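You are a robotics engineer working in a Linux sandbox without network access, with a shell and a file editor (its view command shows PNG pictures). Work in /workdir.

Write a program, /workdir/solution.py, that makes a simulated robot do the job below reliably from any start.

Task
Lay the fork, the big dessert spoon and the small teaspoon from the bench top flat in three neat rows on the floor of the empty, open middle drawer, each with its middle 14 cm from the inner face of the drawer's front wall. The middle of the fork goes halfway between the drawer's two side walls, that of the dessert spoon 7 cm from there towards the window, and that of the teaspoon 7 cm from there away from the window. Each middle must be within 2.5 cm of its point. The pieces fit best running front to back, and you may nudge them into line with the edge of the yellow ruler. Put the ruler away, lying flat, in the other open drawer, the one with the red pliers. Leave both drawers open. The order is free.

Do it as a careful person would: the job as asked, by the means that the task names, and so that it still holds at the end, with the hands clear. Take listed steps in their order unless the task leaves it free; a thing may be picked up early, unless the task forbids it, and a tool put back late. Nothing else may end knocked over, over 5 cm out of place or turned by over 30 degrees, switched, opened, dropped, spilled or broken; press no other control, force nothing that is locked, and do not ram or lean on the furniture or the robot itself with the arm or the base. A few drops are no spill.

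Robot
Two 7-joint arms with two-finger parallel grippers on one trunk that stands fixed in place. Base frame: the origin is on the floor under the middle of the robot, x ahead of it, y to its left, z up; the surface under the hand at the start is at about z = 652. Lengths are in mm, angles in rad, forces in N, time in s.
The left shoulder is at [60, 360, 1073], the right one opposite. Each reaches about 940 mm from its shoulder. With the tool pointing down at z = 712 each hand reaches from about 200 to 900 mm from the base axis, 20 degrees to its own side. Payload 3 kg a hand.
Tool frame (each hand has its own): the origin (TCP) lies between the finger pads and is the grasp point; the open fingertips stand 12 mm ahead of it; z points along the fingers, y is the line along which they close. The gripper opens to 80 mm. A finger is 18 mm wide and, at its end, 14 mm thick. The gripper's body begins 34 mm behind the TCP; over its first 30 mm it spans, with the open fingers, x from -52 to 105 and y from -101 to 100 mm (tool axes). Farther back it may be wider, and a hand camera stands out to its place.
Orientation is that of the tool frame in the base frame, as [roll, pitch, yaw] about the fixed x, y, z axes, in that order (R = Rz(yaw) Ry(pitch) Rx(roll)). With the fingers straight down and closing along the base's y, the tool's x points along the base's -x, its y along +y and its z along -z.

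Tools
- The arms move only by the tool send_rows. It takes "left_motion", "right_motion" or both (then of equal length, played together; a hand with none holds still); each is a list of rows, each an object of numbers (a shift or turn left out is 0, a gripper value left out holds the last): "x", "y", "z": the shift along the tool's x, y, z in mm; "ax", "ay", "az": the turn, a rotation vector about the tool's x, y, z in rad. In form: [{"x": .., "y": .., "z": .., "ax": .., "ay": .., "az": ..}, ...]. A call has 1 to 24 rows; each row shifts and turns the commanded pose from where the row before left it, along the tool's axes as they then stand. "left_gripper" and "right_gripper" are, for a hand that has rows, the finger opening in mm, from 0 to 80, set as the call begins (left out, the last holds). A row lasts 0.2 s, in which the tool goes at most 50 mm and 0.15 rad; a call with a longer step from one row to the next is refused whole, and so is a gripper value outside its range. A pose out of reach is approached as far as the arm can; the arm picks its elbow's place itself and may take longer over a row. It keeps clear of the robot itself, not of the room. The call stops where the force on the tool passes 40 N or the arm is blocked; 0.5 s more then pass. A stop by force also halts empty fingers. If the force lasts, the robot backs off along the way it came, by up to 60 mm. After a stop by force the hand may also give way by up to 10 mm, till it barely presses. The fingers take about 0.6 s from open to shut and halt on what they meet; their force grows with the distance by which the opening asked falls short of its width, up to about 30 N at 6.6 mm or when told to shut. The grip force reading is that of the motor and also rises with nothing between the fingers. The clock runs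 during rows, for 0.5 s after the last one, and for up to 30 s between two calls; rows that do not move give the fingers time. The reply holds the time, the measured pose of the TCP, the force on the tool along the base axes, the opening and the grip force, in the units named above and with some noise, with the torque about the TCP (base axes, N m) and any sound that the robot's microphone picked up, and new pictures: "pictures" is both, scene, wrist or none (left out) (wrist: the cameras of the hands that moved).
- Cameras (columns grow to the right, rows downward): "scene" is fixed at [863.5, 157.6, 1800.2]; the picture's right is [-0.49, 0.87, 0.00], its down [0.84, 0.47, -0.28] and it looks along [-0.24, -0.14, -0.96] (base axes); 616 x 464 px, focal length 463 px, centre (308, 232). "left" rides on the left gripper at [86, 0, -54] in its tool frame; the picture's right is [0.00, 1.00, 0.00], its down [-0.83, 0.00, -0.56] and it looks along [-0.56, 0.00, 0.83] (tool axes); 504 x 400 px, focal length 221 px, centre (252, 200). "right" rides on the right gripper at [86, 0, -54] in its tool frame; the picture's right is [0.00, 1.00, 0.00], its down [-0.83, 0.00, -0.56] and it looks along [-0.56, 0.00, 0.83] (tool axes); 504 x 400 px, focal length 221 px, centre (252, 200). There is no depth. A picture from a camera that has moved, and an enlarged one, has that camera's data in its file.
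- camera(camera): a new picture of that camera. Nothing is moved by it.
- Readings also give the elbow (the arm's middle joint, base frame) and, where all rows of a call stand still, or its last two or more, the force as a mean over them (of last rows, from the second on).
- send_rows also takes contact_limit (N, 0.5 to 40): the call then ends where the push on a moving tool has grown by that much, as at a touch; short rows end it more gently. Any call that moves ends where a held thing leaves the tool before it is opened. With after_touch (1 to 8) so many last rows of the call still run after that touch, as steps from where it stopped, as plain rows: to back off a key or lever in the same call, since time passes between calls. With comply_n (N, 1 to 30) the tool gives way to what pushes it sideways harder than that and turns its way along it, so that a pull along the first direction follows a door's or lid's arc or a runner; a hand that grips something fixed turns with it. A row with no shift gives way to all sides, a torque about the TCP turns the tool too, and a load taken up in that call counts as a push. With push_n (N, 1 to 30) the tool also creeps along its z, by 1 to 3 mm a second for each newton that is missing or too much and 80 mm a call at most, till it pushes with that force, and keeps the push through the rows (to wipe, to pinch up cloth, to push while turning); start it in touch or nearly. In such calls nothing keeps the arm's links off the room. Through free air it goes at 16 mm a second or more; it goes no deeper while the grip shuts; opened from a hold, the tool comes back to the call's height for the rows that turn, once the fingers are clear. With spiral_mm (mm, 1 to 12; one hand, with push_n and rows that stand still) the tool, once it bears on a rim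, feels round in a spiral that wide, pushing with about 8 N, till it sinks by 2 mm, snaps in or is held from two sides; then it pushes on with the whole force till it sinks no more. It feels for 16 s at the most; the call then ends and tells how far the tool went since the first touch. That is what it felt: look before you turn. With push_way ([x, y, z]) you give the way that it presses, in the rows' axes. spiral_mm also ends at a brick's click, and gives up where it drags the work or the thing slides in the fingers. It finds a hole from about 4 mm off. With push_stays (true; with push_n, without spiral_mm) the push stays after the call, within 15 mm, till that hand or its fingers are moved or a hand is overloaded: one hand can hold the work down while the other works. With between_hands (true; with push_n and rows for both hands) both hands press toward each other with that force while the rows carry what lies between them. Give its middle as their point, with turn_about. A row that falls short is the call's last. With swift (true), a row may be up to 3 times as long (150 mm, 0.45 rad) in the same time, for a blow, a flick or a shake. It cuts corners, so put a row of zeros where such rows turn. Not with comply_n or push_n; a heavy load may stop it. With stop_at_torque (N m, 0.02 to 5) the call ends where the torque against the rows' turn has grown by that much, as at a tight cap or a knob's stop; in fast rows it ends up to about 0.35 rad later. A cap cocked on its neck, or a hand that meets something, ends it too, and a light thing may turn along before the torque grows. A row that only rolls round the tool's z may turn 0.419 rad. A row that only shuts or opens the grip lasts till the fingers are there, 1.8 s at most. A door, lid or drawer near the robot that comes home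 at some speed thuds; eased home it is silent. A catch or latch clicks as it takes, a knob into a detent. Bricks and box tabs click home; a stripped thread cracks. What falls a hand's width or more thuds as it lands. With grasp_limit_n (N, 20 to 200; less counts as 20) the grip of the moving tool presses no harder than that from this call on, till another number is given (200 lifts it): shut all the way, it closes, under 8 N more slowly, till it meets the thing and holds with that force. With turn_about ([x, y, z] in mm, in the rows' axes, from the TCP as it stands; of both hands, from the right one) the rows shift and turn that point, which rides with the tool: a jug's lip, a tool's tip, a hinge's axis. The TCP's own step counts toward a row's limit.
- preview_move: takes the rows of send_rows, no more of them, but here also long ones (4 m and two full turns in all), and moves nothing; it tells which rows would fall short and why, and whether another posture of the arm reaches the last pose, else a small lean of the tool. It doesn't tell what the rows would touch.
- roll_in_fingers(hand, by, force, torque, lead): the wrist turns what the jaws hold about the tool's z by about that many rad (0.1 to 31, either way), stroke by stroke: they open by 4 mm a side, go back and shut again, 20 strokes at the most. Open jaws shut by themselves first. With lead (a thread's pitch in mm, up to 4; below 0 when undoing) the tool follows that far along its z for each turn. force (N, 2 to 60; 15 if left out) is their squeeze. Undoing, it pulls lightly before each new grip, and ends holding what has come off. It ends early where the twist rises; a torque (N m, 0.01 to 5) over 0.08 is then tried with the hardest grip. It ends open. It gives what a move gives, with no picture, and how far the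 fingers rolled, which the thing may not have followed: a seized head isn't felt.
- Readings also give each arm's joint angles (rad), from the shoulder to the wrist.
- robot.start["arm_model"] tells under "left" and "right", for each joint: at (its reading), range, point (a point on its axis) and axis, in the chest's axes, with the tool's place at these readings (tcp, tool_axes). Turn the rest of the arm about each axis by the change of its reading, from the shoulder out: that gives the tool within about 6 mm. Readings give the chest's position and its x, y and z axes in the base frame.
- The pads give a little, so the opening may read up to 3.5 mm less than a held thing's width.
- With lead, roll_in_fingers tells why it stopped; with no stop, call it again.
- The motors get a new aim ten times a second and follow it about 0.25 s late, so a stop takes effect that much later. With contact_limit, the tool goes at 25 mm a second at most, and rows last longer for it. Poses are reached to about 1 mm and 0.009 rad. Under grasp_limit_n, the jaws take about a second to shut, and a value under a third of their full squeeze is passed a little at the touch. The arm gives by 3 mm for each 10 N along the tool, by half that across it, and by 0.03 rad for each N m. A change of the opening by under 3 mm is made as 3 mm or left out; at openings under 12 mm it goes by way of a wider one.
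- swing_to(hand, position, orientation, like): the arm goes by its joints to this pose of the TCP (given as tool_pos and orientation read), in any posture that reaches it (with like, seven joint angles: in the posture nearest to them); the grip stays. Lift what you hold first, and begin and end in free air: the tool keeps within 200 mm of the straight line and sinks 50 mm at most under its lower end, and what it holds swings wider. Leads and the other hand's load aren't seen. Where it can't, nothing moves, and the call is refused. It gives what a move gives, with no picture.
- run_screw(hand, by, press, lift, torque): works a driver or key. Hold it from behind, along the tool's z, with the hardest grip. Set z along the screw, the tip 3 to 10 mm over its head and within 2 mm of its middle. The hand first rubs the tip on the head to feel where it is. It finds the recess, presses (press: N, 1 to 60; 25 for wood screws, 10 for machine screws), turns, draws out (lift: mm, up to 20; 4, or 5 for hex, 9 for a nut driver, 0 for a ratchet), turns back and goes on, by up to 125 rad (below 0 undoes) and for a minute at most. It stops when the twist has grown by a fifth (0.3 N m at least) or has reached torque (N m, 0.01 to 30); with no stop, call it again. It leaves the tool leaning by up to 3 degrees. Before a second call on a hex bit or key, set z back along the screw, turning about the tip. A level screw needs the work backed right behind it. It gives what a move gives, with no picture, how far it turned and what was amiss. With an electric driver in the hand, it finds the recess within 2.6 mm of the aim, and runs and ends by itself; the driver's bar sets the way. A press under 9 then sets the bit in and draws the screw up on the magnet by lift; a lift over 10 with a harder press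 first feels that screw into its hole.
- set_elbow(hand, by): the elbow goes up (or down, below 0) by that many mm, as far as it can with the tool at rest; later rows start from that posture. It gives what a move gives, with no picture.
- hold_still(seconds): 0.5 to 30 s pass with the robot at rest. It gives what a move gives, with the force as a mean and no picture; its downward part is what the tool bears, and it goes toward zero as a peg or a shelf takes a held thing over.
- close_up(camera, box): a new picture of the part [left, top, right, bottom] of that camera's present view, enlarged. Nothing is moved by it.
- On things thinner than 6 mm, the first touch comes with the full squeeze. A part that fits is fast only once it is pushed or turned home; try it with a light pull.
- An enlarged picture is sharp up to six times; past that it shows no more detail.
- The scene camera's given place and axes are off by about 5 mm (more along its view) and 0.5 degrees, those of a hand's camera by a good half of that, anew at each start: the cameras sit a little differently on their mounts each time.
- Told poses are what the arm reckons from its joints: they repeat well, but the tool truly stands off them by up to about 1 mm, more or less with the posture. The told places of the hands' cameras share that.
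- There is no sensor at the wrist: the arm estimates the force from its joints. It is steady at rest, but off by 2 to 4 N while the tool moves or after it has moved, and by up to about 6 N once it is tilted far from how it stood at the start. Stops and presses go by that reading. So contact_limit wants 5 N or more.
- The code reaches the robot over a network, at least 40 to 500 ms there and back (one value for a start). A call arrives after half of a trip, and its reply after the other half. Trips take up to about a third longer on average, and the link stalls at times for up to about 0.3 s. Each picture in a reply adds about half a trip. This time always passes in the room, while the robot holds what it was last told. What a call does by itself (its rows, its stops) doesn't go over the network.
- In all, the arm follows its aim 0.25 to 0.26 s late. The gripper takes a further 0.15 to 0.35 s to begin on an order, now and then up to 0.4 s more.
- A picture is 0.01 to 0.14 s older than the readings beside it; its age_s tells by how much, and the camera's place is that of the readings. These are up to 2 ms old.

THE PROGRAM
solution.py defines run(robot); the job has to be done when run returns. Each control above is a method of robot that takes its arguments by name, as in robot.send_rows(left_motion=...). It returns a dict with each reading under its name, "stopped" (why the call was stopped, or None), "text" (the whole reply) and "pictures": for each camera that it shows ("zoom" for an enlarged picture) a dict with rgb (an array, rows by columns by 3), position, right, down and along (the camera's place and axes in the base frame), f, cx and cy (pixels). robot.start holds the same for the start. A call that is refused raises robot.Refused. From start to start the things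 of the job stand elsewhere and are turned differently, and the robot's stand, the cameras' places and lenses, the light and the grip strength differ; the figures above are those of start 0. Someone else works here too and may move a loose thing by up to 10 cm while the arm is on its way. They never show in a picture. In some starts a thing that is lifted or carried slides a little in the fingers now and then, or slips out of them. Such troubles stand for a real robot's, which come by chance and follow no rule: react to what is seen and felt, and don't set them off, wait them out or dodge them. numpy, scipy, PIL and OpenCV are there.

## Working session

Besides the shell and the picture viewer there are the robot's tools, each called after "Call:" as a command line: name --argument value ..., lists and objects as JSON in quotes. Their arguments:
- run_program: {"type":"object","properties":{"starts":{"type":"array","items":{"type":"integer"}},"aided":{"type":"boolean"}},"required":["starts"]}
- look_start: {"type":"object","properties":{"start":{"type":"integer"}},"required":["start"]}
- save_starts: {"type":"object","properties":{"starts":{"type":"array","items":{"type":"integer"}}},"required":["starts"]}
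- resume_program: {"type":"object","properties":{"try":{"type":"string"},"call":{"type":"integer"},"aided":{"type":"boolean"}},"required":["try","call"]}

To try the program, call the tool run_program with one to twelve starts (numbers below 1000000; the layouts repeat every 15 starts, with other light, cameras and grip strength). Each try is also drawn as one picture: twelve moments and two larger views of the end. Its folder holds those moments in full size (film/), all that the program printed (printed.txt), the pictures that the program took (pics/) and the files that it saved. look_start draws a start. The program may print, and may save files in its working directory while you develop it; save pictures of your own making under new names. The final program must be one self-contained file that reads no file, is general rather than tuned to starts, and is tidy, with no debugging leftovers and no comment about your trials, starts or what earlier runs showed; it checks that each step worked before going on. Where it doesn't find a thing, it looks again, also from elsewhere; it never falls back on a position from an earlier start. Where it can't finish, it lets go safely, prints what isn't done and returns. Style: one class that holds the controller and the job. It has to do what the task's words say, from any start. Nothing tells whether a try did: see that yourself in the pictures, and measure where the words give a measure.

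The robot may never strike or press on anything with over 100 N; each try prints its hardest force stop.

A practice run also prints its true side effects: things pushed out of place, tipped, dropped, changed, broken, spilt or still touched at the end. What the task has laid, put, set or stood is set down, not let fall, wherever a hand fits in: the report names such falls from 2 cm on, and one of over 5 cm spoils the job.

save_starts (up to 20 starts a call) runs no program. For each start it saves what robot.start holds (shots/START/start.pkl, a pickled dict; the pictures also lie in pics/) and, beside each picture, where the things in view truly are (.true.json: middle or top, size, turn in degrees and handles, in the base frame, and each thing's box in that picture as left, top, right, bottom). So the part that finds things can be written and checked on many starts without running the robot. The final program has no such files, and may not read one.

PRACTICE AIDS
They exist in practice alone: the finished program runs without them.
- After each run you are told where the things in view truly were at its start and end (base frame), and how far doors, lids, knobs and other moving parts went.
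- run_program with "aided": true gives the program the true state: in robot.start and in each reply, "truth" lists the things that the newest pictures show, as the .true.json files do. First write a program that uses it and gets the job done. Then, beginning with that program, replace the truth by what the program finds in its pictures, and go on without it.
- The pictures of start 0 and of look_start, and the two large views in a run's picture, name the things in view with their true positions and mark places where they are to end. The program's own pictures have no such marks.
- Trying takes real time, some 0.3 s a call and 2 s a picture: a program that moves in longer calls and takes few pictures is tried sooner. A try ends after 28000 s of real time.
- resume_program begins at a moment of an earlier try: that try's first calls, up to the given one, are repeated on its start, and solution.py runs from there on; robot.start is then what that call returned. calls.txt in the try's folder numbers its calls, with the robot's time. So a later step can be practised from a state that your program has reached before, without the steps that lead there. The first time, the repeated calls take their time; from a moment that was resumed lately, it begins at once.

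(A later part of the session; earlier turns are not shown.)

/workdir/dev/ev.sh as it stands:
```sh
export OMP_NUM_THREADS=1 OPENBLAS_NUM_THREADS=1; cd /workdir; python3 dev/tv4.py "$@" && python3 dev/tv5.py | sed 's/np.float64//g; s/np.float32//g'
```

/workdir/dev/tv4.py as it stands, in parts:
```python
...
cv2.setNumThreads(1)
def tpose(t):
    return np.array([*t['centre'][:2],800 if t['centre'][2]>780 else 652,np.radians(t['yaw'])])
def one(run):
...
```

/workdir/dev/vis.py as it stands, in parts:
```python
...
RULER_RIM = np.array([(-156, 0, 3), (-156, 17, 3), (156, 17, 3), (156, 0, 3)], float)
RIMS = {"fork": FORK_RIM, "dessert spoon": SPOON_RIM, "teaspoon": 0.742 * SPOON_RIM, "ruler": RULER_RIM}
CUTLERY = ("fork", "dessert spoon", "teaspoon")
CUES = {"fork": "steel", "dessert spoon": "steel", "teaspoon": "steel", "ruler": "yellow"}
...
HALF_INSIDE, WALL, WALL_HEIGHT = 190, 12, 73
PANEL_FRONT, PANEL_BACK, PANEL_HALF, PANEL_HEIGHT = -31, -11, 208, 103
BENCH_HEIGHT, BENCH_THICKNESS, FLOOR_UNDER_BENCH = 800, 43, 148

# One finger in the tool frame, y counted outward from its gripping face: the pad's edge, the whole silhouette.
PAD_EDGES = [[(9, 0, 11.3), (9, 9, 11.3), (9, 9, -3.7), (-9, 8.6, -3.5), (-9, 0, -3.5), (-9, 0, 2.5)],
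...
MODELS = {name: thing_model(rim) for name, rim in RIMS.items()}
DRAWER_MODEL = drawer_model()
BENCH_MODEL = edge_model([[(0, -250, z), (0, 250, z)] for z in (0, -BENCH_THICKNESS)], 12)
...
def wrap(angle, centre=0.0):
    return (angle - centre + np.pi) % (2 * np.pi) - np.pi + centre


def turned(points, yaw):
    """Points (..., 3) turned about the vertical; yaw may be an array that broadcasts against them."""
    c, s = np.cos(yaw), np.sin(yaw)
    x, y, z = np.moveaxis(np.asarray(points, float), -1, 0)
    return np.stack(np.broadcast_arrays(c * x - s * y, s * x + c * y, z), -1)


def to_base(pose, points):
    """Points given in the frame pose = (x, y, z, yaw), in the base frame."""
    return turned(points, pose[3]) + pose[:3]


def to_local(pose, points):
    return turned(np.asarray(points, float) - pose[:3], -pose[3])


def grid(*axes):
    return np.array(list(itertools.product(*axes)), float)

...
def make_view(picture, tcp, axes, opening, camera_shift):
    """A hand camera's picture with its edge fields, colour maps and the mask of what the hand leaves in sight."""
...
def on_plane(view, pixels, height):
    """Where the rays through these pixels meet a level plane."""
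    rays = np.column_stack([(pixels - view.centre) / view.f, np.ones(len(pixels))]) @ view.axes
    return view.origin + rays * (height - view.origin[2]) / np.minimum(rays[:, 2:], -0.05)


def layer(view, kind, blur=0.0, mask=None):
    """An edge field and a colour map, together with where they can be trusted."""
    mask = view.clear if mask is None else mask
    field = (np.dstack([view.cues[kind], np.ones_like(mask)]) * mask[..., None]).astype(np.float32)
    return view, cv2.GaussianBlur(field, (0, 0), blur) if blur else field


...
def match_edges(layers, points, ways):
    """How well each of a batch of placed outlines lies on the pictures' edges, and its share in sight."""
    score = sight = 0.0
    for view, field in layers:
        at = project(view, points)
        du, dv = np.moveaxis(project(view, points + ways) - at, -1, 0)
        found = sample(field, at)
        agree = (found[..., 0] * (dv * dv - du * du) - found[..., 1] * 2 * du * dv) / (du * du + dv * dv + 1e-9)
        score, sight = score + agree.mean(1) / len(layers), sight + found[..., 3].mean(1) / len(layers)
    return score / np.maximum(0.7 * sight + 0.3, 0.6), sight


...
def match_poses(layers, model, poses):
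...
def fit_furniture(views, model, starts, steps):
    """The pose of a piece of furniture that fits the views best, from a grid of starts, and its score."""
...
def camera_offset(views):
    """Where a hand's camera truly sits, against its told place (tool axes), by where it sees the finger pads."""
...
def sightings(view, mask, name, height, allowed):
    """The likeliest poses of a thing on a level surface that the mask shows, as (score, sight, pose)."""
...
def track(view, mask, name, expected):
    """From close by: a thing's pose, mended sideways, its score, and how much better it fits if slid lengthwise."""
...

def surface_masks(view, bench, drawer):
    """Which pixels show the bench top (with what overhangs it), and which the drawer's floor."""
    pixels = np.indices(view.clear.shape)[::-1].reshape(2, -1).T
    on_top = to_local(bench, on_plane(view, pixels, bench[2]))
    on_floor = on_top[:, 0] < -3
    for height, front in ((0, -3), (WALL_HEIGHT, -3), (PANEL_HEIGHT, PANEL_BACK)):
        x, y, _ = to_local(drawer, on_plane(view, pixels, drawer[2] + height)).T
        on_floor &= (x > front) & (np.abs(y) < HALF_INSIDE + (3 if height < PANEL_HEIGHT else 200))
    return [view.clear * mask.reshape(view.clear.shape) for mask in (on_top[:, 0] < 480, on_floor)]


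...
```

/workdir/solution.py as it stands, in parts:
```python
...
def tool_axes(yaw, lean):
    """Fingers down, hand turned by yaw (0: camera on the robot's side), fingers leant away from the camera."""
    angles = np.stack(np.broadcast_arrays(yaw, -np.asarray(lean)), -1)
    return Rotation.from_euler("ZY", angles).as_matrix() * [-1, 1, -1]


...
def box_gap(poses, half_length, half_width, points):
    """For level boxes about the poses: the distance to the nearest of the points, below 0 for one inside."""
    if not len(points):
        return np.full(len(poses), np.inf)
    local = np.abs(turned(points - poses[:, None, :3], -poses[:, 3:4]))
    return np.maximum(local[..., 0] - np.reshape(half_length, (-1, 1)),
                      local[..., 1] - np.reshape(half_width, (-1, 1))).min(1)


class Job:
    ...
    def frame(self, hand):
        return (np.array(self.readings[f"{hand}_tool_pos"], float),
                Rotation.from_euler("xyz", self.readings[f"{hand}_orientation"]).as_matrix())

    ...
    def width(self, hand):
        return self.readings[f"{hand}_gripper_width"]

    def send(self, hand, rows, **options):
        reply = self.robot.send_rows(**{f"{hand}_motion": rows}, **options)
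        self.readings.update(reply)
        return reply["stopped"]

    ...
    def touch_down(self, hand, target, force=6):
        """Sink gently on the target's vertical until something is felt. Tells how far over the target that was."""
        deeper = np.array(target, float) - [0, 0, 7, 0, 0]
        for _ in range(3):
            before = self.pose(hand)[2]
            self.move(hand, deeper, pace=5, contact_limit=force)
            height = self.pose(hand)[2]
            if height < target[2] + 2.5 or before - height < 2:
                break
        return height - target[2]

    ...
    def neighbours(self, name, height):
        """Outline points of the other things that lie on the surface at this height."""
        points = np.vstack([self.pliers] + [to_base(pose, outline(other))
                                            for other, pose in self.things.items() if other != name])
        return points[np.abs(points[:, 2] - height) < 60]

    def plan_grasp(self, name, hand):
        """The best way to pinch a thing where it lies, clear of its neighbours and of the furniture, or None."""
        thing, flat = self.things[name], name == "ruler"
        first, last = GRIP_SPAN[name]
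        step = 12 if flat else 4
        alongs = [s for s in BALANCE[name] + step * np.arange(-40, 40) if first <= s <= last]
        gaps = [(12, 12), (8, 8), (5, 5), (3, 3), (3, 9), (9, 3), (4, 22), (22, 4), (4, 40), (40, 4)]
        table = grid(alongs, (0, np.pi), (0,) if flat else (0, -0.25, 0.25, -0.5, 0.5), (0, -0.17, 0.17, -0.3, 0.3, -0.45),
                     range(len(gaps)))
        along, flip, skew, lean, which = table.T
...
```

```bash
cd /workdir && cp dev/ctl.py dev/ctl_v1.py && python3 - <<'E'
s=open('dev/vis.py').read()
s=s[:s.index('def surface_masks(')]+'''def bench_mask(view, bench):
    """Which pixels show the near part of the bench top, or what overhangs it."""
    pixels = np.indices(view.clear.shape)[::-1].reshape(2, -1).T
    return view.clear * (to_local(bench, on_plane(view, pixels, bench[2]))[:, 0] < 480).reshape(view.clear.shape)


def floor_mask(view, bench, drawer):
    """Which pixels show a drawer's floor, past the bench's edge and the drawer's walls."""
    pixels = np.indices(view.clear.shape)[::-1].reshape(2, -1).T
    mask = to_local(bench, on_plane(view, pixels, bench[2]))[:, 0] < -3
    for height, front, half in ((0, -8, HALF_INSIDE + 8), (WALL_HEIGHT, -8, HALF_INSIDE + 8),
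                                (PANEL_HEIGHT, PANEL_BACK, np.inf)):
        x, y, _ = to_local(drawer, on_plane(view, pixels, drawer[2] + height)).T
        mask &= (x > front) & (np.abs(y) < half)
    return view.clear * mask.reshape(view.clear.shape)


def coincide(a, b, within):
    """Whether two poses lie on one line, with their middles no further apart than this."""
    along, across, up = np.abs(to_local(a, b[:3]))
    return along < within and across < 10 and up < 30 and abs(np.sin(a[3] - b[3])) < 0.15
'''
s=s.replace('''# One finger in the tool frame''','''# A hand's camera in the tool frame: its place, and its picture's right, down and line of sight.
CAMERA_PLACE = np.array([86, 0, -54])
CAMERA_AXES = np.array([[0, 1, 0], [-0.826, 0, -0.563], [-0.563, 0, 0.826]])

# One finger in the tool frame''')
open('dev/vis.py','w').write(s)
s=open('dev/tv4.py').read()
s=s.replace("def tpose","def surface_masks(v,b,d): return bench_mask(v,b),floor_mask(v,b,d)\ndef tpose")
open('dev/tv4.py','w').write(s)
E
cat > dev/ctl.py <<'E'

# ---------------------------------------------------------------- the hand

# A hand pose is (x, y, z, yaw, lean) of the TCP; a thing's pose is (x, y, z of its surface, yaw).
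TIP = 12.3                                     # the TCP stands this high when the fingertips touch a surface
SHOULDERS = {"left": np.array([60, 360, 1073]), "right": np.array([60, -360, 1073])}
WRIST_BACK, WRIST_SIDE, WRIST_REACH = 207, 88, 690
YAW_CENTRE, YAW_SPAN = {"left": -0.85, "right": 0.85}, 2.55
HAND_BODY = np.vstack([grid((-33, 33), (-101, -65, 65, 101), (-34, -100)), grid((-9, 9), (-14, 14), (-12,)),
                       grid((-52, 33, 57, 81, 105), (-30, 30), (-34, -100)), grid((-50, 50), (-50, 50), (-250,))])
UNDER_FINGERS = grid((-12, 12), (-55, 55), (TIP + 20,))


def tool_axes(yaw, lean):
    """Fingers down, hand turned by yaw (0: camera on the robot's side), fingers leant away from the camera."""
    angles = np.stack(np.broadcast_arrays(yaw, -np.asarray(lean)), -1)
    return Rotation.from_euler("ZY", angles).as_matrix() * [-1, 1, -1]


def in_reach(hand, poses):
    """Which hand poses the arm reaches with a bent elbow and room in its last joint."""
    fingers = tool_axes(poses[:, 3], poses[:, 4])[..., 2]
    arm = poses[:, :3] - WRIST_BACK * fingers - SHOULDERS[hand]
    along = (arm * fingers).sum(1)
    across = np.linalg.norm(arm - along[:, None] * fingers, axis=1) - WRIST_SIDE
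    return (np.hypot(along, across) < WRIST_REACH) & (np.abs(wrap(poses[:, 3] - YAW_CENTRE[hand])) < YAW_SPAN)


def hand_at(hand, place, along, turn, lean, ahead=0.0, aside=0.0):
    """The hand pose whose lowest fingertip edge is on the surface, at a point along a thing. Takes arrays too."""
    x, y, z, yaw = np.moveaxis(np.asarray(place, float), -1, 0)
    heading, ahead = wrap(yaw + turn, YAW_CENTRE[hand]), ahead - 5 * np.sin(lean)
    return np.stack(np.broadcast_arrays(
        x + along * np.cos(yaw) + ahead * np.cos(heading) - aside * np.sin(heading),
        y + along * np.sin(yaw) + ahead * np.sin(heading) + aside * np.cos(heading),
        z + TIP * np.cos(lean) + 9 * np.abs(np.sin(lean)), heading, lean), -1)


def raised(pose, by):
    return pose + np.array([0, 0, by, 0, 0])


def box_gap(poses, half_length, half_width, points):
    """For level boxes about the poses: the distance to the nearest of the points, below 0 for one inside."""
    if not len(points):
        return np.full(len(poses), np.inf)
    local = np.abs(turned(points - poses[:, None, :3], -poses[:, 3:4]))
    return np.maximum(local[..., 0] - np.reshape(half_length, (-1, 1)),
                      local[..., 1] - np.reshape(half_width, (-1, 1))).min(1)

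# ---------------------------------------------------------------- the job


HANDS = {"fork": "left", "dessert spoon": "left", "teaspoon": "left", "ruler": "right"}
# Each thing's place in its hand's drawer: from the front wall, from the middle towards the window (left), and yaw.
PLACES = {"fork": (140, 0, 0), "dessert spoon": (140, 70, 0), "teaspoon": (140, -70, 0), "ruler": (138, 0, np.pi / 2)}
# Where along a thing it is best pinched, and between which limits it may be.
GRIPS = {"fork": (-4, -84, 12), "dessert spoon": (0, -80, 22), "teaspoon": (0, -58, 14), "ruler": (0, -144, 144)}
SURVEY = [(520, 300, 1010, 0, -0.3), (600, 200, 990, 0, -0.6), (450, 220, 1060, 0, -0.2), (580, 360, 1060, 0, -0.5)]
CARRY, SLIDE = 32, 1.5                         # how high the fingertips go over a surface with a thing between them
DEEP = 10                                      # how much further the fingers reach round an overhanging ruler
ON_EDGE = 35                                   # how far the overhanging ruler's middle stays on the bench
CLOSE_ENOUGH, TOLERANCE = 12, 20


class Job:
    """Lays the cutlery in its drawer with the left hand and puts the ruler away with the right one."""

    def __init__(self, robot):
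        self.robot = robot
        self.readings = dict(robot.start)
        self.camera_shift = {}
        self.bench = None                      # origin on its front edge, x to the back
        self.drawers = {}
        self.height_doubt = 8.0
        self.pliers = np.zeros((0, 3))
        self.things = {}                       # the poses of the things whose place is known now
        self.last_place = {}
        self.set_down = set()                  # the things that were last let go resting in their drawer
        self.misses = dict.fromkeys(HANDS, 0)
        self.taken_from = None                 # the hand pose in which the thing now held was taken

    # ------------------------------------------------------------ moving

    def frame(self, hand):
        return (np.array(self.readings[f"{hand}_tool_pos"], float),
                Rotation.from_euler("xyz", self.readings[f"{hand}_orientation"]).as_matrix())

    def pose(self, hand):
        tcp, axes = self.frame(hand)
        yaw = wrap(np.arctan2(-axes[0, 1], axes[1, 1]), YAW_CENTRE[hand])
        return np.array([*tcp, yaw, np.arctan2(turned(axes[:, 2], -yaw)[0], -axes[2, 2])])

    def width(self, hand):
        return self.readings[f"{hand}_gripper_width"]

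    def send(self, hand, rows, opening=None, **options):
        if opening is not None:
            options[f"{hand}_gripper"] = float(opening)
        reply = self.robot.send_rows(**{f"{hand}_motion": rows}, **options)
        self.readings.update(reply)
        return reply["stopped"]

    def move(self, hand, *targets, pace=45.0, **options):
        """Go straight from pose to pose, at most `pace` mm a row, easing in and out. Tells if the hand got there."""
        start, (tcp, axes) = self.pose(hand), self.frame(hand)
        rows = []
        for target in np.array(targets, float):
            target[3] = wrap(target[3], YAW_CENTRE[hand])
            way, roll = target - start, Rotation.from_matrix(tool_axes(*start[3:]).T @ axes).as_rotvec()
            turn = np.hypot(*way[3:]) + np.linalg.norm(roll)
            count = int(np.ceil(1.25 * max(np.linalg.norm(way[:3]) / pace, turn / 0.13, 0.1)))
            speed = np.minimum(1.0, 5 * np.minimum(np.arange(count) + 0.5, count - 0.5 - np.arange(count)) / count)
            for share in np.cumsum(speed) / speed.sum():
                stage = start + share * way
                next_axes = tool_axes(*stage[3:]) @ Rotation.from_rotvec((1 - share) * roll).as_matrix()
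                step = [*(axes.T @ (stage[:3] - tcp)), *Rotation.from_matrix(axes.T @ next_axes).as_rotvec()]
                rows.append(dict(zip(("x", "y", "z", "ax", "ay", "az"), map(float, step))))
                tcp, axes = stage[:3], next_axes
            start = target
        if any(self.send(hand, rows[first:first + 24], **options) for first in range(0, len(rows), 24)):
            return False
        miss = self.pose(hand) - start
        return np.linalg.norm(miss[:3]) < 6 and np.hypot(*miss[3:]) < 0.05

    def travel(self, hand, target, **options):
        """Take the hand to a pose, over the top of the furniture unless the straight way is clear."""
        here, target = self.pose(hand), np.array(target, float)
        target[3] = wrap(target[3], YAW_CENTRE[hand])
        if self.room(np.linspace(here, target, 20), UNDER_FINGERS).min() > 5:
            return self.move(hand, target, **options)
        over = [raised(pose, max(0.0, self.bench[2] + 80 - pose[2])) for pose in (here, target)]
        tight = {"contact_limit": 10} if self.room(target[None]).min() < 12 else {}
        return self.move(hand, over[0]) and self.move(hand, over[1], **options) and self.move(hand, target, **tight)

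    def set_jaws(self, hand, opening):
        self.send(hand, [{}] * 3, opening)

    def touch_down(self, hand, target, beyond=9.0):
        """Sink gently to a pose, or a little beyond, until something is felt. Tells how far over it that was."""
        self.move(hand, raised(target, 9), pace=5, contact_limit=8)
        for _ in range(3):
            before = self.pose(hand)[2]
            self.move(hand, raised(target, -beyond), pace=2, contact_limit=6)
            height = self.pose(hand)[2]
            if height < target[2] + 1.5 or before - height < 1:
                break
        return height - target[2]

    # ------------------------------------------------------------ planning

    def on_bench(self, pose):
        return pose[2] > self.bench[2] - 30

    def bench_pose(self, x, y, yaw=0.0):
        return np.array([*to_base(self.bench, [x, y, 0]), self.bench[3] + yaw])

    def goal(self, name):
        drawer, (x, y, yaw) = self.drawers[HANDS[name]], PLACES[name]
        return np.array([*to_base(drawer, [x, y, 0]), drawer[3] + yaw])

    def handy_place(self, name):
        """A place on the bench from which a thing is easy to take: for the ruler, one where it overhangs."""
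        return self.bench_pose(ON_EDGE if name == "ruler" else 110, to_local(self.bench, self.goal(name)[:3])[1])

    def room(self, poses, load=()):
        """How far the hand, with further points in its tool frame, stays from the bench and the drawers."""
        shape = np.vstack([HAND_BODY, *load])
        points = poses[:, None, :3] + shape @ np.swapaxes(tool_axes(poses[:, 3], poses[:, 4]), 1, 2)
        inward, _, up = np.moveaxis(to_local(self.bench, points), -1, 0)
        in_drawers = []
        for drawer in self.drawers.values():
            x, y, z = np.moveaxis(to_local(drawer, points), -1, 0)
            in_drawers.append(np.minimum.reduce([np.maximum(z - WALL_HEIGHT, HALF_INSIDE - np.abs(y)),
                                                 np.maximum(z - PANEL_HEIGHT, x), z]))
        return np.minimum(np.maximum(-inward, up), np.max(in_drawers, axis=0)).min(1)

    def neighbours(self, name, height):
        """Outline points of the other things that lie on the surface at this height."""
        points = np.vstack([self.pliers] + [to_base(pose, MODELS[other].points)
                                            for other, pose in self.things.items() if other != name])
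        return points[np.abs(points[:, 2] - height) < 60]

    def plan_grasp(self, name):
        """The best way to pinch a thing where it lies, clear of its neighbours and of the furniture, or None."""
        hand, thing, ruler, (best, first, last) = HANDS[name], self.things[name], name == "ruler", GRIPS[name]
        gaps = np.array([(12, 12), (8, 8), (5, 5), (3, 3), (3, 9), (9, 3), (4, 22), (22, 4), (4, 40), (40, 4)])
        along, flip, skew, lean, which = grid(
            np.arange(first, last + 1, 4), (0, np.pi), (0,) if ruler else (0, -0.25, 0.25, -0.5, 0.5),
            (0, -0.17, 0.17, -0.3, 0.3, -0.45), range(len(gaps))).T
        left, right = gaps[which.astype(int)].T
        half = np.interp(along, *RIMS[name][1:-1, :2].T)
        opening = 2 * (half + 9 * np.abs(np.sin(skew))) / np.cos(skew) + left + right
        poses = hand_at(hand, thing, along, flip + skew, lean, aside=(left - right) / 2)
        facing, room = poses[:, 3] - self.bench[3], self.room(poses)
        inward = (to_local(self.bench, poses[:, :3])[:, 0] + 9 * np.abs(np.cos(facing))
                  + (opening / 2 + 14) * np.abs(np.sin(facing)))
        on_bench = self.on_bench(thing)
        deep = (ruler and on_bench) & (inward < -7) & (np.abs(along) < 80) & (lean == 0) & (np.cos(facing) > 0)
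        good = ((opening <= 80) & (room > 5) & ((not on_bench) | deep | (inward > 10))
                & in_reach(hand, poses) & in_reach(hand, raised(poses, 80)))
        cost = (np.abs(along - best) / (25 if ruler else 12) + 8 * np.abs(skew) + 12 * np.abs(lean)
                + 8 / np.minimum(left, right) + np.abs(left - right) / 12 + np.maximum(0, 14 - room) / 2
                + 1.0 * (np.cos(facing) < -0.05))
        # The ruler lies at the crowded end of the bench, so its hand keeps to the front.
        cost += np.maximum(0, inward - 120) / 12 - 30 * deep if ruler else 1.5 * (flip > 0)
        gap = np.zeros(len(cost))
        gap[good] = box_gap(poses[good], 9 + 15 * np.abs(lean[good]), opening[good] / 2 + 14,
                            self.neighbours(name, thing[2]))
        if gap.max() <= 1.5:
            return None
        k = np.where(gap > 1.5, cost + 12 / np.maximum(gap, 1.5), np.inf).argmin()
        return SimpleNamespace(place=thing.copy(), pose=poses[k], opening=opening[k], width=2 * half[k], deep=deep[k],
                               grip=(along[k], flip[k], lean[k]),
                               lift=SLIDE if ruler and on_bench and not deep[k] else CARRY)

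    def plan_set_down(self, name, grasp, goal):
        """The place nearest to the goal at which there is room for the held thing and the hand, or None."""
        hand, steps = HANDS[name], np.array([0, -3, 3, -6, 6, -10, 10, -15, 15, -22, 22, -32, 32, -45, 45, -65, 65])
        table = grid(steps[steps >= 0] if self.on_bench(goal) else steps, steps, (0,),
                     (0, np.pi, grasp.place[3] - goal[3]))
        places = np.column_stack([to_base(goal, table[:, :3]), goal[3] + table[:, 3]])
        poses, start = hand_at(hand, places, *grasp.grip), hand_at(hand, grasp.place, *grasp.grip)
        load = (to_base(grasp.place, MODELS[name].points[::3]) - start[:3]) @ tool_axes(*start[3:])
        ways = raised(np.linspace(start, poses, 8), CARRY)
        room = self.room(ways.reshape(-1, 5), load).reshape(8, -1)
        others, (length, half) = self.neighbours(name, goal[2]), RIMS[name][:, :2].max(0)
        good = ((room[-1] > 10) & (self.room(poses) > 8) & in_reach(hand, poses)
                & (box_gap(places, length, half, others) > 4) & (box_gap(poses, 9, grasp.width / 2 + 21, others) > 2)
                & (self.on_bench(grasp.place) | (room.min(0) > np.minimum(room[0], 7) - 1)))
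        cost = (np.hypot(table[:, 0], table[:, 1]) + 100 * np.abs(np.sin(table[:, 3]))
                + (np.abs(poses[:, 3] - start[3]) if name == "ruler" else 1 - np.cos(table[:, 3])))
        return places[np.where(good, cost, np.inf).argmin()] if good.any() else None

    def plan_drag(self, name):
        """The hand poses between which closed fingertips can drag a thing towards open ground, or None."""
        hand, thing, (best, first, last) = HANDS[name], self.things[name], GRIPS[name]
        way = ((self.handy_place(name) if self.on_bench(thing) else self.goal(name)) - thing)[:2]
        way = np.array([*way * min(1.0, 90 / (np.linalg.norm(way) + 1)), 0, 0, 0])
        along, turn, lean = grid(np.arange(first + 4, last, 8), np.arange(16) * np.pi / 8,
                                 (0, -0.15, 0.15, -0.3, 0.3, -0.45, -0.6, -0.75)).T
        poses = hand_at(hand, thing, along, turn, lean, ahead=9 * np.sign(lean) * np.cos(lean) - 7 * np.sin(lean))
        room = np.minimum(self.room(poses), self.room(poses + way))
        good = ((room > 6) & in_reach(hand, poses) & in_reach(hand, raised(poses, 80)) & in_reach(hand, poses + way)
                & (box_gap(poses, 12, 14, self.neighbours(name, thing[2])) > 2))
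        cost = (np.abs(along - best) / 40 + 4 * np.abs(lean) + np.maximum(0, 14 - room) / 2
                + np.abs(wrap(poses[:, 3] - self.bench[3])) / 2)
        k = np.where(good, cost, np.inf).argmin()
        return (poses[k], poses[k] + way) if good.any() else None

    # ------------------------------------------------------------ looking

    def picture(self, hand, region=None):
        """A picture from the hand's camera, enlarged to the given points if there are any, and the hand's state."""
        tcp, axes = self.frame(hand)
        if region is None:
            return self.robot.camera(camera=hand)["pictures"][hand], tcp, axes, self.width(hand)
        lens = self.robot.start["pictures"][hand]
        whole = np.array(lens["rgb"].shape[1::-1])
        seen = ((region - tcp) @ axes - CAMERA_PLACE) @ CAMERA_AXES.T
        pixels = ([lens["cx"], lens["cy"]] + lens["f"] * seen[:, :2] / np.maximum(seen[:, 2:], 1)).clip(0, whole)
        size = whole * np.clip((np.ptp(pixels, axis=0) / whole).max(), 0.4, 1)
        corner = ((pixels.min(0) + pixels.max(0) - size) / 2).clip(0, whole - size)
        box = [int(round(value)) for value in (*corner, *(corner + size))]
        return self.robot.close_up(camera=hand, box=box)["pictures"]["zoom"], tcp, axes, self.width(hand)

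    def survey(self):
        """Find the bench's edge and both drawers, from more stations if the first ones leave a doubt."""
        shots = {hand: [] for hand in SHOULDERS}
        for stations in (SURVEY[:2], SURVEY[2:]):
            for station in stations:
                for hand, side in (("right", -1), ("left", 1)):
                    self.move(hand, np.multiply(station, [1, side, 1, 1, 1]), opening=80)
                    shots[hand].append(self.picture(hand))
            if self.fit_room(shots):
                return True
        return False

    def fit_room(self, shots):
        views = {}
        for hand, taken in shots.items():
            shift, score = camera_offset([make_view(*shot, np.zeros(3)) for shot in taken])
            self.camera_shift[hand] = shift * (score > 0.4)
            views[hand] = [make_view(*shot, self.camera_shift[hand]) for shot in taken]
        starts = grid(np.arange(480, 800, 4), [0], [BENCH_HEIGHT], np.arange(-0.3, 0.31, 0.01))
        self.bench, score = fit_furniture(views["left"] + views["right"], BENCH_MODEL, starts, (3, 0, 4, 0.005))
        scores = [score]
        for hand, side in (("right", -1), ("left", 1)):
            starts = grid(np.arange(-400, -150, 5), side * np.arange(0, 461, 5), [-FLOOR_UNDER_BENCH])
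            starts = np.column_stack([to_base(self.bench, starts), np.full(len(starts), self.bench[3])])
            self.drawers[hand], score = fit_furniture(views[hand], DRAWER_MODEL, starts, (3, 3, 0, 0))
            scores.append(score)
        return min(scores) > 0.42 and any([self.find_pliers(view) for view in views["right"]])

    def find_pliers(self, view):
        """Note where the pliers lie, by their red handles and the jaws that may stand out at either end."""
        drawer = self.drawers["right"]
        pixels = np.argwhere(view.red & (floor_mask(view, self.bench, drawer) > 0))[:, ::-1]
        if len(pixels) < 100:
            return False
        handles = on_plane(view, pixels[::len(pixels) // 50], drawer[2] + 10)
        lengthwise = np.linalg.svd(handles - handles.mean(0))[2][0]
        self.pliers = np.vstack([handles + reach * lengthwise for reach in (-65, 0, 65)])
        return True

    def surface(self, view, hand, on_bench):
        """The mask and the height of the bench top or of the hand's drawer's floor."""
        if on_bench:
            return bench_mask(view, self.bench), self.bench[2]
        return floor_mask(view, self.bench, self.drawers[hand]), self.drawers[hand][2]

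    def look(self, hand, on_bench, station):
        """Look down on the bench or into the hand's drawer, and bring the hand's things there up to date."""
        nearer = np.linspace(station, [*(SHOULDERS[hand][:2] + [450, 0]), *station[2:]], 40)
        self.travel(hand, nearer[in_reach(hand, nearer).argmax()], opening=80)
        region = None if on_bench else to_base(self.drawers[hand], grid((-10, 330), (-210, 210), (0,)))
        view = make_view(*self.picture(hand, region), self.camera_shift[hand])
        mask, height = self.surface(view, hand, on_bench)
        if hand == "right" and not on_bench:
            self.find_pliers(view)

        def allowed(poses):
            inward = to_local(self.bench, poses[:, :3])[:, 0]
            return (inward > -10) & (inward < 300) if on_bench else inward < 50

        names, options = [name for name in HANDS if HANDS[name] == hand], []
        for name in names:
            known, found = self.things.get(name), []
            elsewhere = known is not None and self.on_bench(known) != on_bench
            for score, sight, pose in sightings(view, mask, name, height, allowed):
                enough = 0.75 if elsewhere else 0.45 if known is not None and coincide(known, pose, 15) else 0.56
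                if sight > 0.7 and score > enough:
                    found.append((score - enough, pose))
            options.append([(0.0, None)] + sorted(found, key=lambda option: -option[0])[:5])
            if known is not None and not elsewhere:
                _, sight = match_poses([layer(view, CUES[name], 0, mask)], MODELS[name], known[None])
                if sight[0] > 0.7:
                    del self.things[name]
        for name, pose in zip(names, best_assignment(options)):
            if pose is not None:
                self.things[name] = self.last_place[name] = pose

    def stations(self, name):
        """From where to look for a thing, as (on the bench?, hand pose), the likeliest first."""
        drawer, last = self.drawers[HANDS[name]], self.last_place.get(name, self.handy_place(name))
        y = to_local(self.bench, last[:3])[1]
        over_bench = [(True, [*to_base(self.bench, [x, y + aside, z]), self.bench[3], lean]) for x, aside, z, lean in
                      [(80, 0, 240, -0.1), (130, 0, 290, -0.2), (100, 170, 240, -0.1), (100, -170, 240, -0.1)]]
        over_drawer = [(False, [*to_base(drawer, spot), drawer[3], lean]) for *spot, lean in
                       [(190, 0, 270, -0.45), (150, 70, 250, -0.25), (150, -70, 250, -0.25)]]
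        near, far = (over_bench, over_drawer) if self.on_bench(last) else (over_drawer, over_bench)
        first = near.pop(self.misses[name] // 2 % len(near))
        return [first, far[0]] + near + far[1:]

    def find(self, name):
        """Make sure that a thing's place is known, looking from one station after another."""
        for on_bench, station in self.stations(name):
            if name not in self.things:
                self.look(HANDS[name], on_bench, station)
        return name in self.things

    def still_there(self, name):
        """From just over a thing: check that it lies where it was seen, and mend its pose."""
        hand, expected = HANDS[name], self.things[name]
        view = make_view(*self.picture(hand), self.camera_shift[hand])
        pose, score, gain = track(view, self.surface(view, hand, self.on_bench(expected))[0], name, expected)
        self.things[name] = pose
        # Glare or a neighbour can spoil the close view, so after a miss that changed nothing less will do.
        if self.misses[name] and coincide(self.doubted, expected, 15):
            return score > 0.25
        self.doubted = expected
        return score > 0.42 and gain < 0.03

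    # ------------------------------------------------------------ picking and laying

    def approach(self, name, grasp):
        """Bring the fingers just over a thing, opened for it. Gives the grasp as mended there, or None."""
        hand = HANDS[name]
        over = raised(grasp.pose, CARRY)
        if self.on_bench(grasp.place):
            arrived = self.move(hand, raised(over, 40), over, opening=80)
        else:
            arrived = self.travel(hand, over, opening=80)
        if not (arrived and self.still_there(name)):
            return None
        grasp = self.plan_grasp(name)
        if grasp is not None and self.travel(hand, raised(grasp.pose, CARRY), pace=10, opening=grasp.opening):
            return grasp
        return None

    def holds(self, hand, grasp):
        return self.width(hand) > max(1.5, grasp.width - 5.5)

    def pick(self, name, grasp):
        """Pinch a thing from just over it and lift it a little. Tells whether it came along."""
        hand = HANDS[name]
        over = self.touch_down(hand, raised(grasp.pose, -DEEP), 0) if grasp.deep else self.touch_down(hand, grasp.pose)
        if over > self.height_doubt:
            return False
        self.set_jaws(hand, 0)
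        self.set_down.discard(name)
        if not self.holds(hand, grasp) or self.width(hand) > grasp.width + 5:
            self.set_jaws(hand, grasp.opening)
            return False
        self.taken_from = self.pose(hand)
        if not grasp.deep and self.height_doubt > abs(over):
            for pose in (self.bench, grasp.place, *self.drawers.values(), *self.things.values()):
                pose[2] += over
            self.height_doubt = 3.0
        return self.move(hand, raised(self.taken_from, grasp.lift + DEEP * grasp.deep), pace=15) and self.holds(hand, grasp)

    def carry(self, name, grasp, place):
        """Take the held thing to just over a place, low, and turned while it is still over the bench."""
        hand, (x, y, _) = HANDS[name], to_local(self.bench, place[:3])
        if not self.on_bench(grasp.place):
            moves = [[place]]
        elif self.on_bench(place):
            y = to_local(self.bench, grasp.place[:3])[1]
            moves = [[self.bench_pose(x, y, grasp.place[3] - self.bench[3]), place]]
        else:
            yaw = place[3] - self.bench[3]
            moves = [[self.bench_pose(60, y, yaw)], [self.bench_pose(x, y, yaw), place]]
        for stops in moves:
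            arrived = self.move(hand, *raised(hand_at(hand, stops, *grasp.grip), grasp.lift), pace=35)
            if not (arrived and self.holds(hand, grasp)):
                return False
        return True

    def lay(self, name, grasp):
        """Lay the held thing in its drawer if this grasp is good for that, else on the bench for a better one."""
        hand = HANDS[name]
        place = self.plan_set_down(name, grasp, self.goal(name)) if grasp.lift == CARRY else None
        if place is None and self.on_bench(grasp.place):
            place = self.plan_set_down(name, grasp, self.handy_place(name))
        if place is None:
            return False
        arrived = self.carry(name, grasp, place)
        if to_local(self.bench, self.pose(hand)[:3])[0] < 0 or arrived:
            self.last_place[name] = place
        if not arrived:
            return False
        target = hand_at(hand, place, *grasp.grip)
        if grasp.lift == CARRY and self.touch_down(hand, target) > 15:
            return False
        if not self.holds(hand, grasp):
            return False
        if not self.on_bench(place):
            self.set_down.add(name)
        self.let_go(hand)
        return True

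    def let_go(self, hand):
        self.set_jaws(hand, self.width(hand) + 14)
        self.taken_from = None

    def put_back(self, hand):
        """Set down what the hand still holds where it came from or, failing that, on whatever is below."""
        origin, self.taken_from = self.taken_from, None
        if origin is None or self.width(hand) < 1.5:
            return
        if not self.travel(hand, raised(origin, CARRY + DEEP)):
            origin = raised(self.pose(hand), self.drawers[hand][2] - self.pose(hand)[2])
        self.touch_down(hand, origin, 2)
        self.let_go(hand)

    def drag(self, name):
        """Press the closed fingertips on a thing that can't be pinched where it lies, and draw it along."""
        hand, way = HANDS[name], self.plan_drag(name)
        if way is None or not self.travel(hand, raised(way[0], CARRY), opening=0):
            return False
        over = self.touch_down(hand, raised(way[0], 2))
        if over > 20:
            return False
        down = tool_axes(*way[0][3:]).T @ [0, 0, -1]
        self.set_down.discard(name)
        return self.move(hand, raised(way[1], over + 2), pace=8, push_n=5, push_way=down.tolist())

    def handle(self, name):
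        """Bring a thing one step nearer to its place. It has to be looked for anew afterwards."""
        hand, grasp = HANDS[name], self.plan_grasp(name)
        try:
            if grasp is None:
                worked = self.drag(name)
            else:
                grasp = self.approach(name, grasp)
                worked = grasp is not None and self.pick(name, grasp) and self.lay(name, grasp)
        except self.robot.Refused:
            worked = False
        self.misses[name] += not worked
        del self.things[name]
        self.put_back(hand)
        self.move(hand, raised(self.pose(hand), 60))

    def is_done(self, name, within):
        if name not in self.things or name not in self.set_down or self.on_bench(self.things[name]):
            return False
        miss = self.things[name] - self.goal(name)
        return name == "ruler" or (np.hypot(*miss[:2]) < within and abs(np.sin(miss[3])) < within / 120)

    def put_away(self, names):
        """Handle these things, those astray in the drawer first, until each is seen to lie in its place."""
        tries = dict.fromkeys(names, 0)
        while True:
            names = [name for name in names if self.find(name)]
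            waiting = [name for name in names if name in self.things and tries[name] < 8
                       and not self.is_done(name, CLOSE_ENOUGH)]
            if not waiting:
                return
            name = min(waiting, key=lambda name: (self.plan_grasp(name) is None, tries[name] // 4,
                                                  self.on_bench(self.things[name])))
            tries[name] += 1
            self.handle(name)

    def park(self, hand):
        drawer = self.drawers[hand]
        self.travel(hand, [*to_base(drawer, [130, 80 if hand == "left" else -40, 350]), drawer[3], 0], opening=80)

    def run(self):
        try:
            if not self.survey():
                print("Nothing is done: the two open drawers, one of them with the pliers, were not found.")
                return
            self.park("right")
            self.put_away(CUTLERY)
            self.park("left")
            self.put_away(["ruler"])
            self.park("right")
        except self.robot.Refused as refusal:
            print("Stopped, as the robot refused a call:", refusal)
        for name in HANDS:
            if not self.is_done(name, TOLERANCE):
                print(f"Not done: the {name}", "is not set down in its place." if name in self.things else "was not found.")


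def run(robot):
    Job(robot).run()
E
python3 - <<'E'
s=open('/workdir/dev/vis.py').read()
s+='''

def best_assignment(options):
    """One of each thing's (gain, pose or None), with the greatest gain in all and no two on the same spot."""
    def total(choice):
        poses = [pose for _, pose in choice if pose is not None]
        clash = any(coincide(a, b, 110) for a, b in itertools.combinations(poses, 2))
        return -1.0 if clash else sum(gain for gain, _ in choice)

    return [pose for _, pose in max(itertools.product(*options), key=total)]
'''
open('/workdir/dev/vis.py','w').write(s)
s=open('/workdir/dev/ctl.py').read()
s=s.replace("""        self.misses = dict.fromkeys(HANDS, 0)
""","""        self.misses = dict.fromkeys(HANDS, 0)
        self.doubted = {}                      # where each thing was expected at its last close look
""")
s=s.replace("""        if self.misses[name] and coincide(self.doubted, expected, 15):
            return score > 0.25
        self.doubted = expected
        return score > 0.42 and gain < 0.03
""","""        again = name in self.doubted and coincide(self.doubted[name], expected, 15)
        self.doubted[name] = expected
        return score > 0.25 if again else score > 0.42 and gain < 0.03
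""")
open('/workdir/dev/ctl.py','w').write(s)
E
cat > dev/aid2.py <<'E'

import pickle, traceback, time
np.set_printoptions(precision=2, suppress=True, linewidth=220)
class Tap:
    def __init__(s, r): s.r=r; s.start=r.start; s.Refused=r.Refused; s.T={}; s.seen=[]; s.upd(r.start)
    def upd(s,rep):
        if rep.get('truth'):
            s.seen=[t['name'] for t in rep['truth']]
            for t in rep['truth']: s.T[t['name']]=t
        return rep
    def __getattr__(s,k): return lambda **kw: s.upd(getattr(s.r,k)(**kw))
def fmt(x):
    if isinstance(x,SimpleNamespace): return {k:fmt(v) for k,v in vars(x).items()}
    if isinstance(x,(float,np.floating,np.ndarray)): return np.round(np.asarray(x,float),2).tolist()
    if isinstance(x,np.bool_): return bool(x)
    if isinstance(x,(tuple,list)): return [fmt(v) for v in x]
    if isinstance(x,dict): return {k:fmt(v) for k,v in x.items()}
    return x
class Dev(Job):
    def __init__(s,r):
        super().__init__(Tap(r)); s.data=[]; s.label='survey'; s.log=open('log.txt','w')
        G=globals()
        for fn in ('track','camera_offset','fit_furniture'):
            def w(*a,_f=G[fn],_n=fn):
                o=_f(*a); s.note('   ',_n,o); return o
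            G[fn]=w
        def ba(options,_f=G['best_assignment']):
            s.note('    options',[[o[0] for o in opt[1:3]] for opt in options]); return _f(options)
        G['best_assignment']=ba
        for m in ('approach','pick','plan_set_down','plan_drag','carry','lay','drag','touch_down','still_there','fit_room'):
            def w(*a,_f=getattr(s,m),_m=m):
                o=_f(*a); s.note(' ',_m,o,*( [s.width(HANDS[a[0]])] if _m in('pick','carry') else [])); return o
            setattr(s,m,w)
    def note(s,*a): print(f"{s.readings['t']:.0f}",*[fmt(x) for x in a],file=s.log,flush=True)
    def send(s,hand,rows,opening=None,**o):
        st=super().send(hand,rows,opening,**o)
        if st and 'changed by' not in st: s.note('  STOP',st[:100],s.pose(hand))
        return st
    def move(s,hand,*t,**o):
        ok=super().move(hand,*t,**o)
        if not ok and 'contact_limit' not in o: s.note('  MISS',s.pose(hand),np.array(t[-1]),s.readings['text'][-300:] if not s.readings['stopped'] else '')
        return ok
    def picture(s,hand,region=None):
        out=super().picture(hand,region); p=dict(out[0]); p['png']=cv2.imencode('.png',p.pop('rgb'))[1]
        s.data.append(dict(label=s.label,cam=hand,pic=p,truth=dict(s.robot.T),seen=list(s.robot.seen),pose={hand:out[1:]},shift=s.camera_shift.get(hand),bench=None if s.bench is None else s.bench.copy(),drawers={k:v.copy() for k,v in s.drawers.items()},t=s.readings['t'],things={k:v.copy() for k,v in s.things.items()}))
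        return out
    def err(s,n):
        t=s.robot.T.get(n)
        if n not in s.things: return f'{n}: unknown'+(f" true {t['centre']}" if t and n in s.robot.seen else '')
        p=s.things[n]
        if t is None or n not in s.robot.seen: return f'{n}: {p.round(2)}'
        tp=np.array([*t['centre'],np.radians(t['yaw'])]); e=to_local(tp,p[:3]); dy=np.degrees(wrap(2*(p[3]-tp[3]))/2 if n=='ruler' else wrap(p[3]-tp[3]))
        return f"{n}: {p.round(2)} err {e[0]:.0f} {e[1]:.0f} {dy:.0f}d t{t['tilt']}"+(' BAD' if np.hypot(*e[:2])>9 or abs(dy)>5 or abs(e[2])>25 else '')
    def look(s,hand,on_bench,station):
        s.label='look'; super().look(hand,on_bench,station); s.note('  look',len(s.data)-1,'bench' if on_bench else 'drawer',*[s.err(n)+' |' for n in HANDS if HANDS[n]==hand])
    def still_there(s,n):
        s.label='look'; o=super().still_there(n); s.note('  low',len(s.data)-1,s.err(n)); return o
    def handle(s,n): s.note('=====',n); super().handle(n)
    def put_back(s,h):
        if s.taken_from is not None: s.note('  PUT_BACK',s.width(h))
        super().put_back(h)
def run(robot):
    j=Dev(robot)
    try: j.run()
    except Exception: j.note(traceback.format_exc()); print(traceback.format_exc()[-600:])
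    pickle.dump(j.data,open('data.pkl','wb'))
E
cat dev/vis.py dev/ctl.py dev/aid2.py > solution.py && python3 -c "import solution"
```

```text
(no output)
```

Call:
run_program --starts '[11,17]' --aided true

```text
start 11: the program ran to its end; ended at 160 s after 87 calls; force stops 0; side effects: none; picture: runs/013_start11/film.png
truly, at the start (base frame, mm): fork middle [781.0, 214.0, 811.0], turned -10.0 degrees; silverware drawer inside top [540.0, 200.0, 652.0], turned -90.0 degrees; dessert spoon middle [799.0, 300.0, 809.0], turned 15.0 degrees; teaspoon middle [796.0, 95.0, 807.0], turned -20.0 degrees; ruler middle [774.0, -236.0, 801.0], turned 103.0 degrees; tool drawer inside top [540.0, -265.0, 652.0], turned -90.0 degrees; silverware drawer middle [525.0, 200.0, 674.0], slid to 330.0 (shut 0.0, open 330.0); tool drawer middle [525.0, -265.0, 674.0], slid to 330.0 (shut 0.0, open 330.0); pliers middle [437.0, -171.0, 660.0], turned -86.0 degrees; punch lever middle [925.0, -460.0, 1048.0], turned to -0.0 degrees (shut 0.0, open 80.0); steel dish middle [1039.0, -151.0, 814.0], turned -90.0 degrees; punch pin middle [900.0, -460.0, 873.0], slid to 0.0 (shut 0.0, open 16.0); blue masking tape roll middle [1044.0, -142.0, 816.0], turned -90.0 degrees
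truly, at the end (base frame, mm): fork middle [528.0, 199.0, 663.0], turned 0.0 degrees; silverware drawer inside top [540.0, 200.0, 652.0], turned -90.0 degrees; dessert spoon middle [526.0, 269.0, 661.0], turned 0.0 degrees; teaspoon middle [522.0, 128.0, 659.0], turned 0.0 degrees; ruler middle [520.0, -270.0, 653.0], turned 90.0 degrees; tool drawer inside top [540.0, -265.0, 652.0], turned -90.0 degrees; tool drawer middle [525.0, -265.0, 674.0], slid to 330.0 (shut 0.0, open 330.0); silverware drawer middle [525.0, 200.0, 674.0], slid to 330.0 (shut 0.0, open 330.0); pliers middle [437.0, -171.0, 660.0], turned -86.0 degrees; punch pin middle [900.0, -460.0, 873.0], slid to 0.0 (shut 0.0, open 16.0)
truly, parts that move: silverware drawer slides from 0 (shut) to 330 (open) mm: 330 at the start, 330 to 330 on the way, 330 at the end; tool drawer slides from 0 (shut) to 330 (open) mm: 330 at the start, 330 to 330 on the way, 330 at the end; punch lever turns from 0 (shut) to 80 (open) degrees: -0 at the start, -0 to -0 on the way, -0 at the end; punch pin slides from 0 (shut) to 16 (open) mm: 0 at the start, 0 to 0 on the way, 0 at the end; silver blank length turns from 0 (shut) to 75 (open) degrees: 0 at the start, 0 to 0 on the way, 0 at the end; silver blank length turns from 0 (shut) to 75 (open) degrees: 0 at the start, 0 to 0 on the way, 0 at the end

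start 17: the program ran to its end; ended at 185 s after 109 calls; force stops 0; side effects: none; picture: runs/013_start17/film.png
truly, at the start (base frame, mm): fork middle [780.0, 180.0, 811.0], turned -10.0 degrees; silverware drawer inside top [540.0, 200.0, 652.0], turned -90.0 degrees; dessert spoon middle [799.0, 270.0, 809.0], turned 15.0 degrees; teaspoon middle [780.0, 70.0, 807.0], turned -20.0 degrees; ruler middle [756.0, -223.0, 801.0], turned 74.0 degrees; tool drawer inside top [540.0, -265.0, 652.0], turned -90.0 degrees; tool drawer middle [525.0, -265.0, 674.0], slid to 330.0 (shut 0.0, open 330.0); pliers middle [437.0, -172.0, 660.0], turned -86.0 degrees; silverware drawer middle [525.0, 200.0, 674.0], slid to 330.0 (shut 0.0, open 330.0); steel dish middle [1039.0, -151.0, 814.0], turned -90.0 degrees
truly, at the end (base frame, mm): fork middle [524.0, 196.0, 663.0], turned 0.0 degrees; silverware drawer inside top [540.0, 200.0, 652.0], turned -90.0 degrees; dessert spoon middle [524.0, 266.0, 661.0], turned 0.0 degrees; teaspoon middle [520.0, 126.0, 659.0], turned 0.0 degrees; ruler middle [518.0, -271.0, 653.0], turned -90.0 degrees; tool drawer inside top [540.0, -265.0, 652.0], turned -90.0 degrees; tool drawer middle [525.0, -265.0, 674.0], slid to 330.0 (shut 0.0, open 330.0); silverware drawer middle [525.0, 200.0, 674.0], slid to 330.0 (shut 0.0, open 330.0); pliers middle [437.0, -172.0, 660.0], turned -86.0 degrees; punch pin middle [900.0, -460.0, 873.0], slid to 0.0 (shut 0.0, open 16.0); punch lever middle [925.0, -460.0, 1048.0], turned to -0.0 degrees (shut 0.0, open 80.0)
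truly, parts that move: tool drawer slides from 0 (shut) to 330 (open) mm: 330 at the start, 330 to 330 on the way, 330 at the end; silverware drawer slides from 0 (shut) to 330 (open) mm: 330 at the start, 330 to 330 on the way, 330 at the end; silver blank length turns from 0 (shut) to 75 (open) degrees: 0 at the start, 0 to 0 on the way, 0 at the end; silver blank length turns from 0 (shut) to 75 (open) degrees: 0 at the start, 0 to 0 on the way, 0 at the end; silver blank length turns from 0 (shut) to 75 (open) degrees: 0 at the start, 0 to 0 on the way, 0 at the end; silver blank length turns from 0 (shut) to 75 (open) degrees: 0 at the start, 0 to 0 on the way, 0 at the end; silver blank length turns from 0 (shut) to 75 (open) degrees: 0 at the start, 0 to 0 on the way, 0 at the end; silver blank length turns from 0 (shut) to 75 (open) degrees: 0 at the start, 0 to 0 on the way, 0 at the end
```

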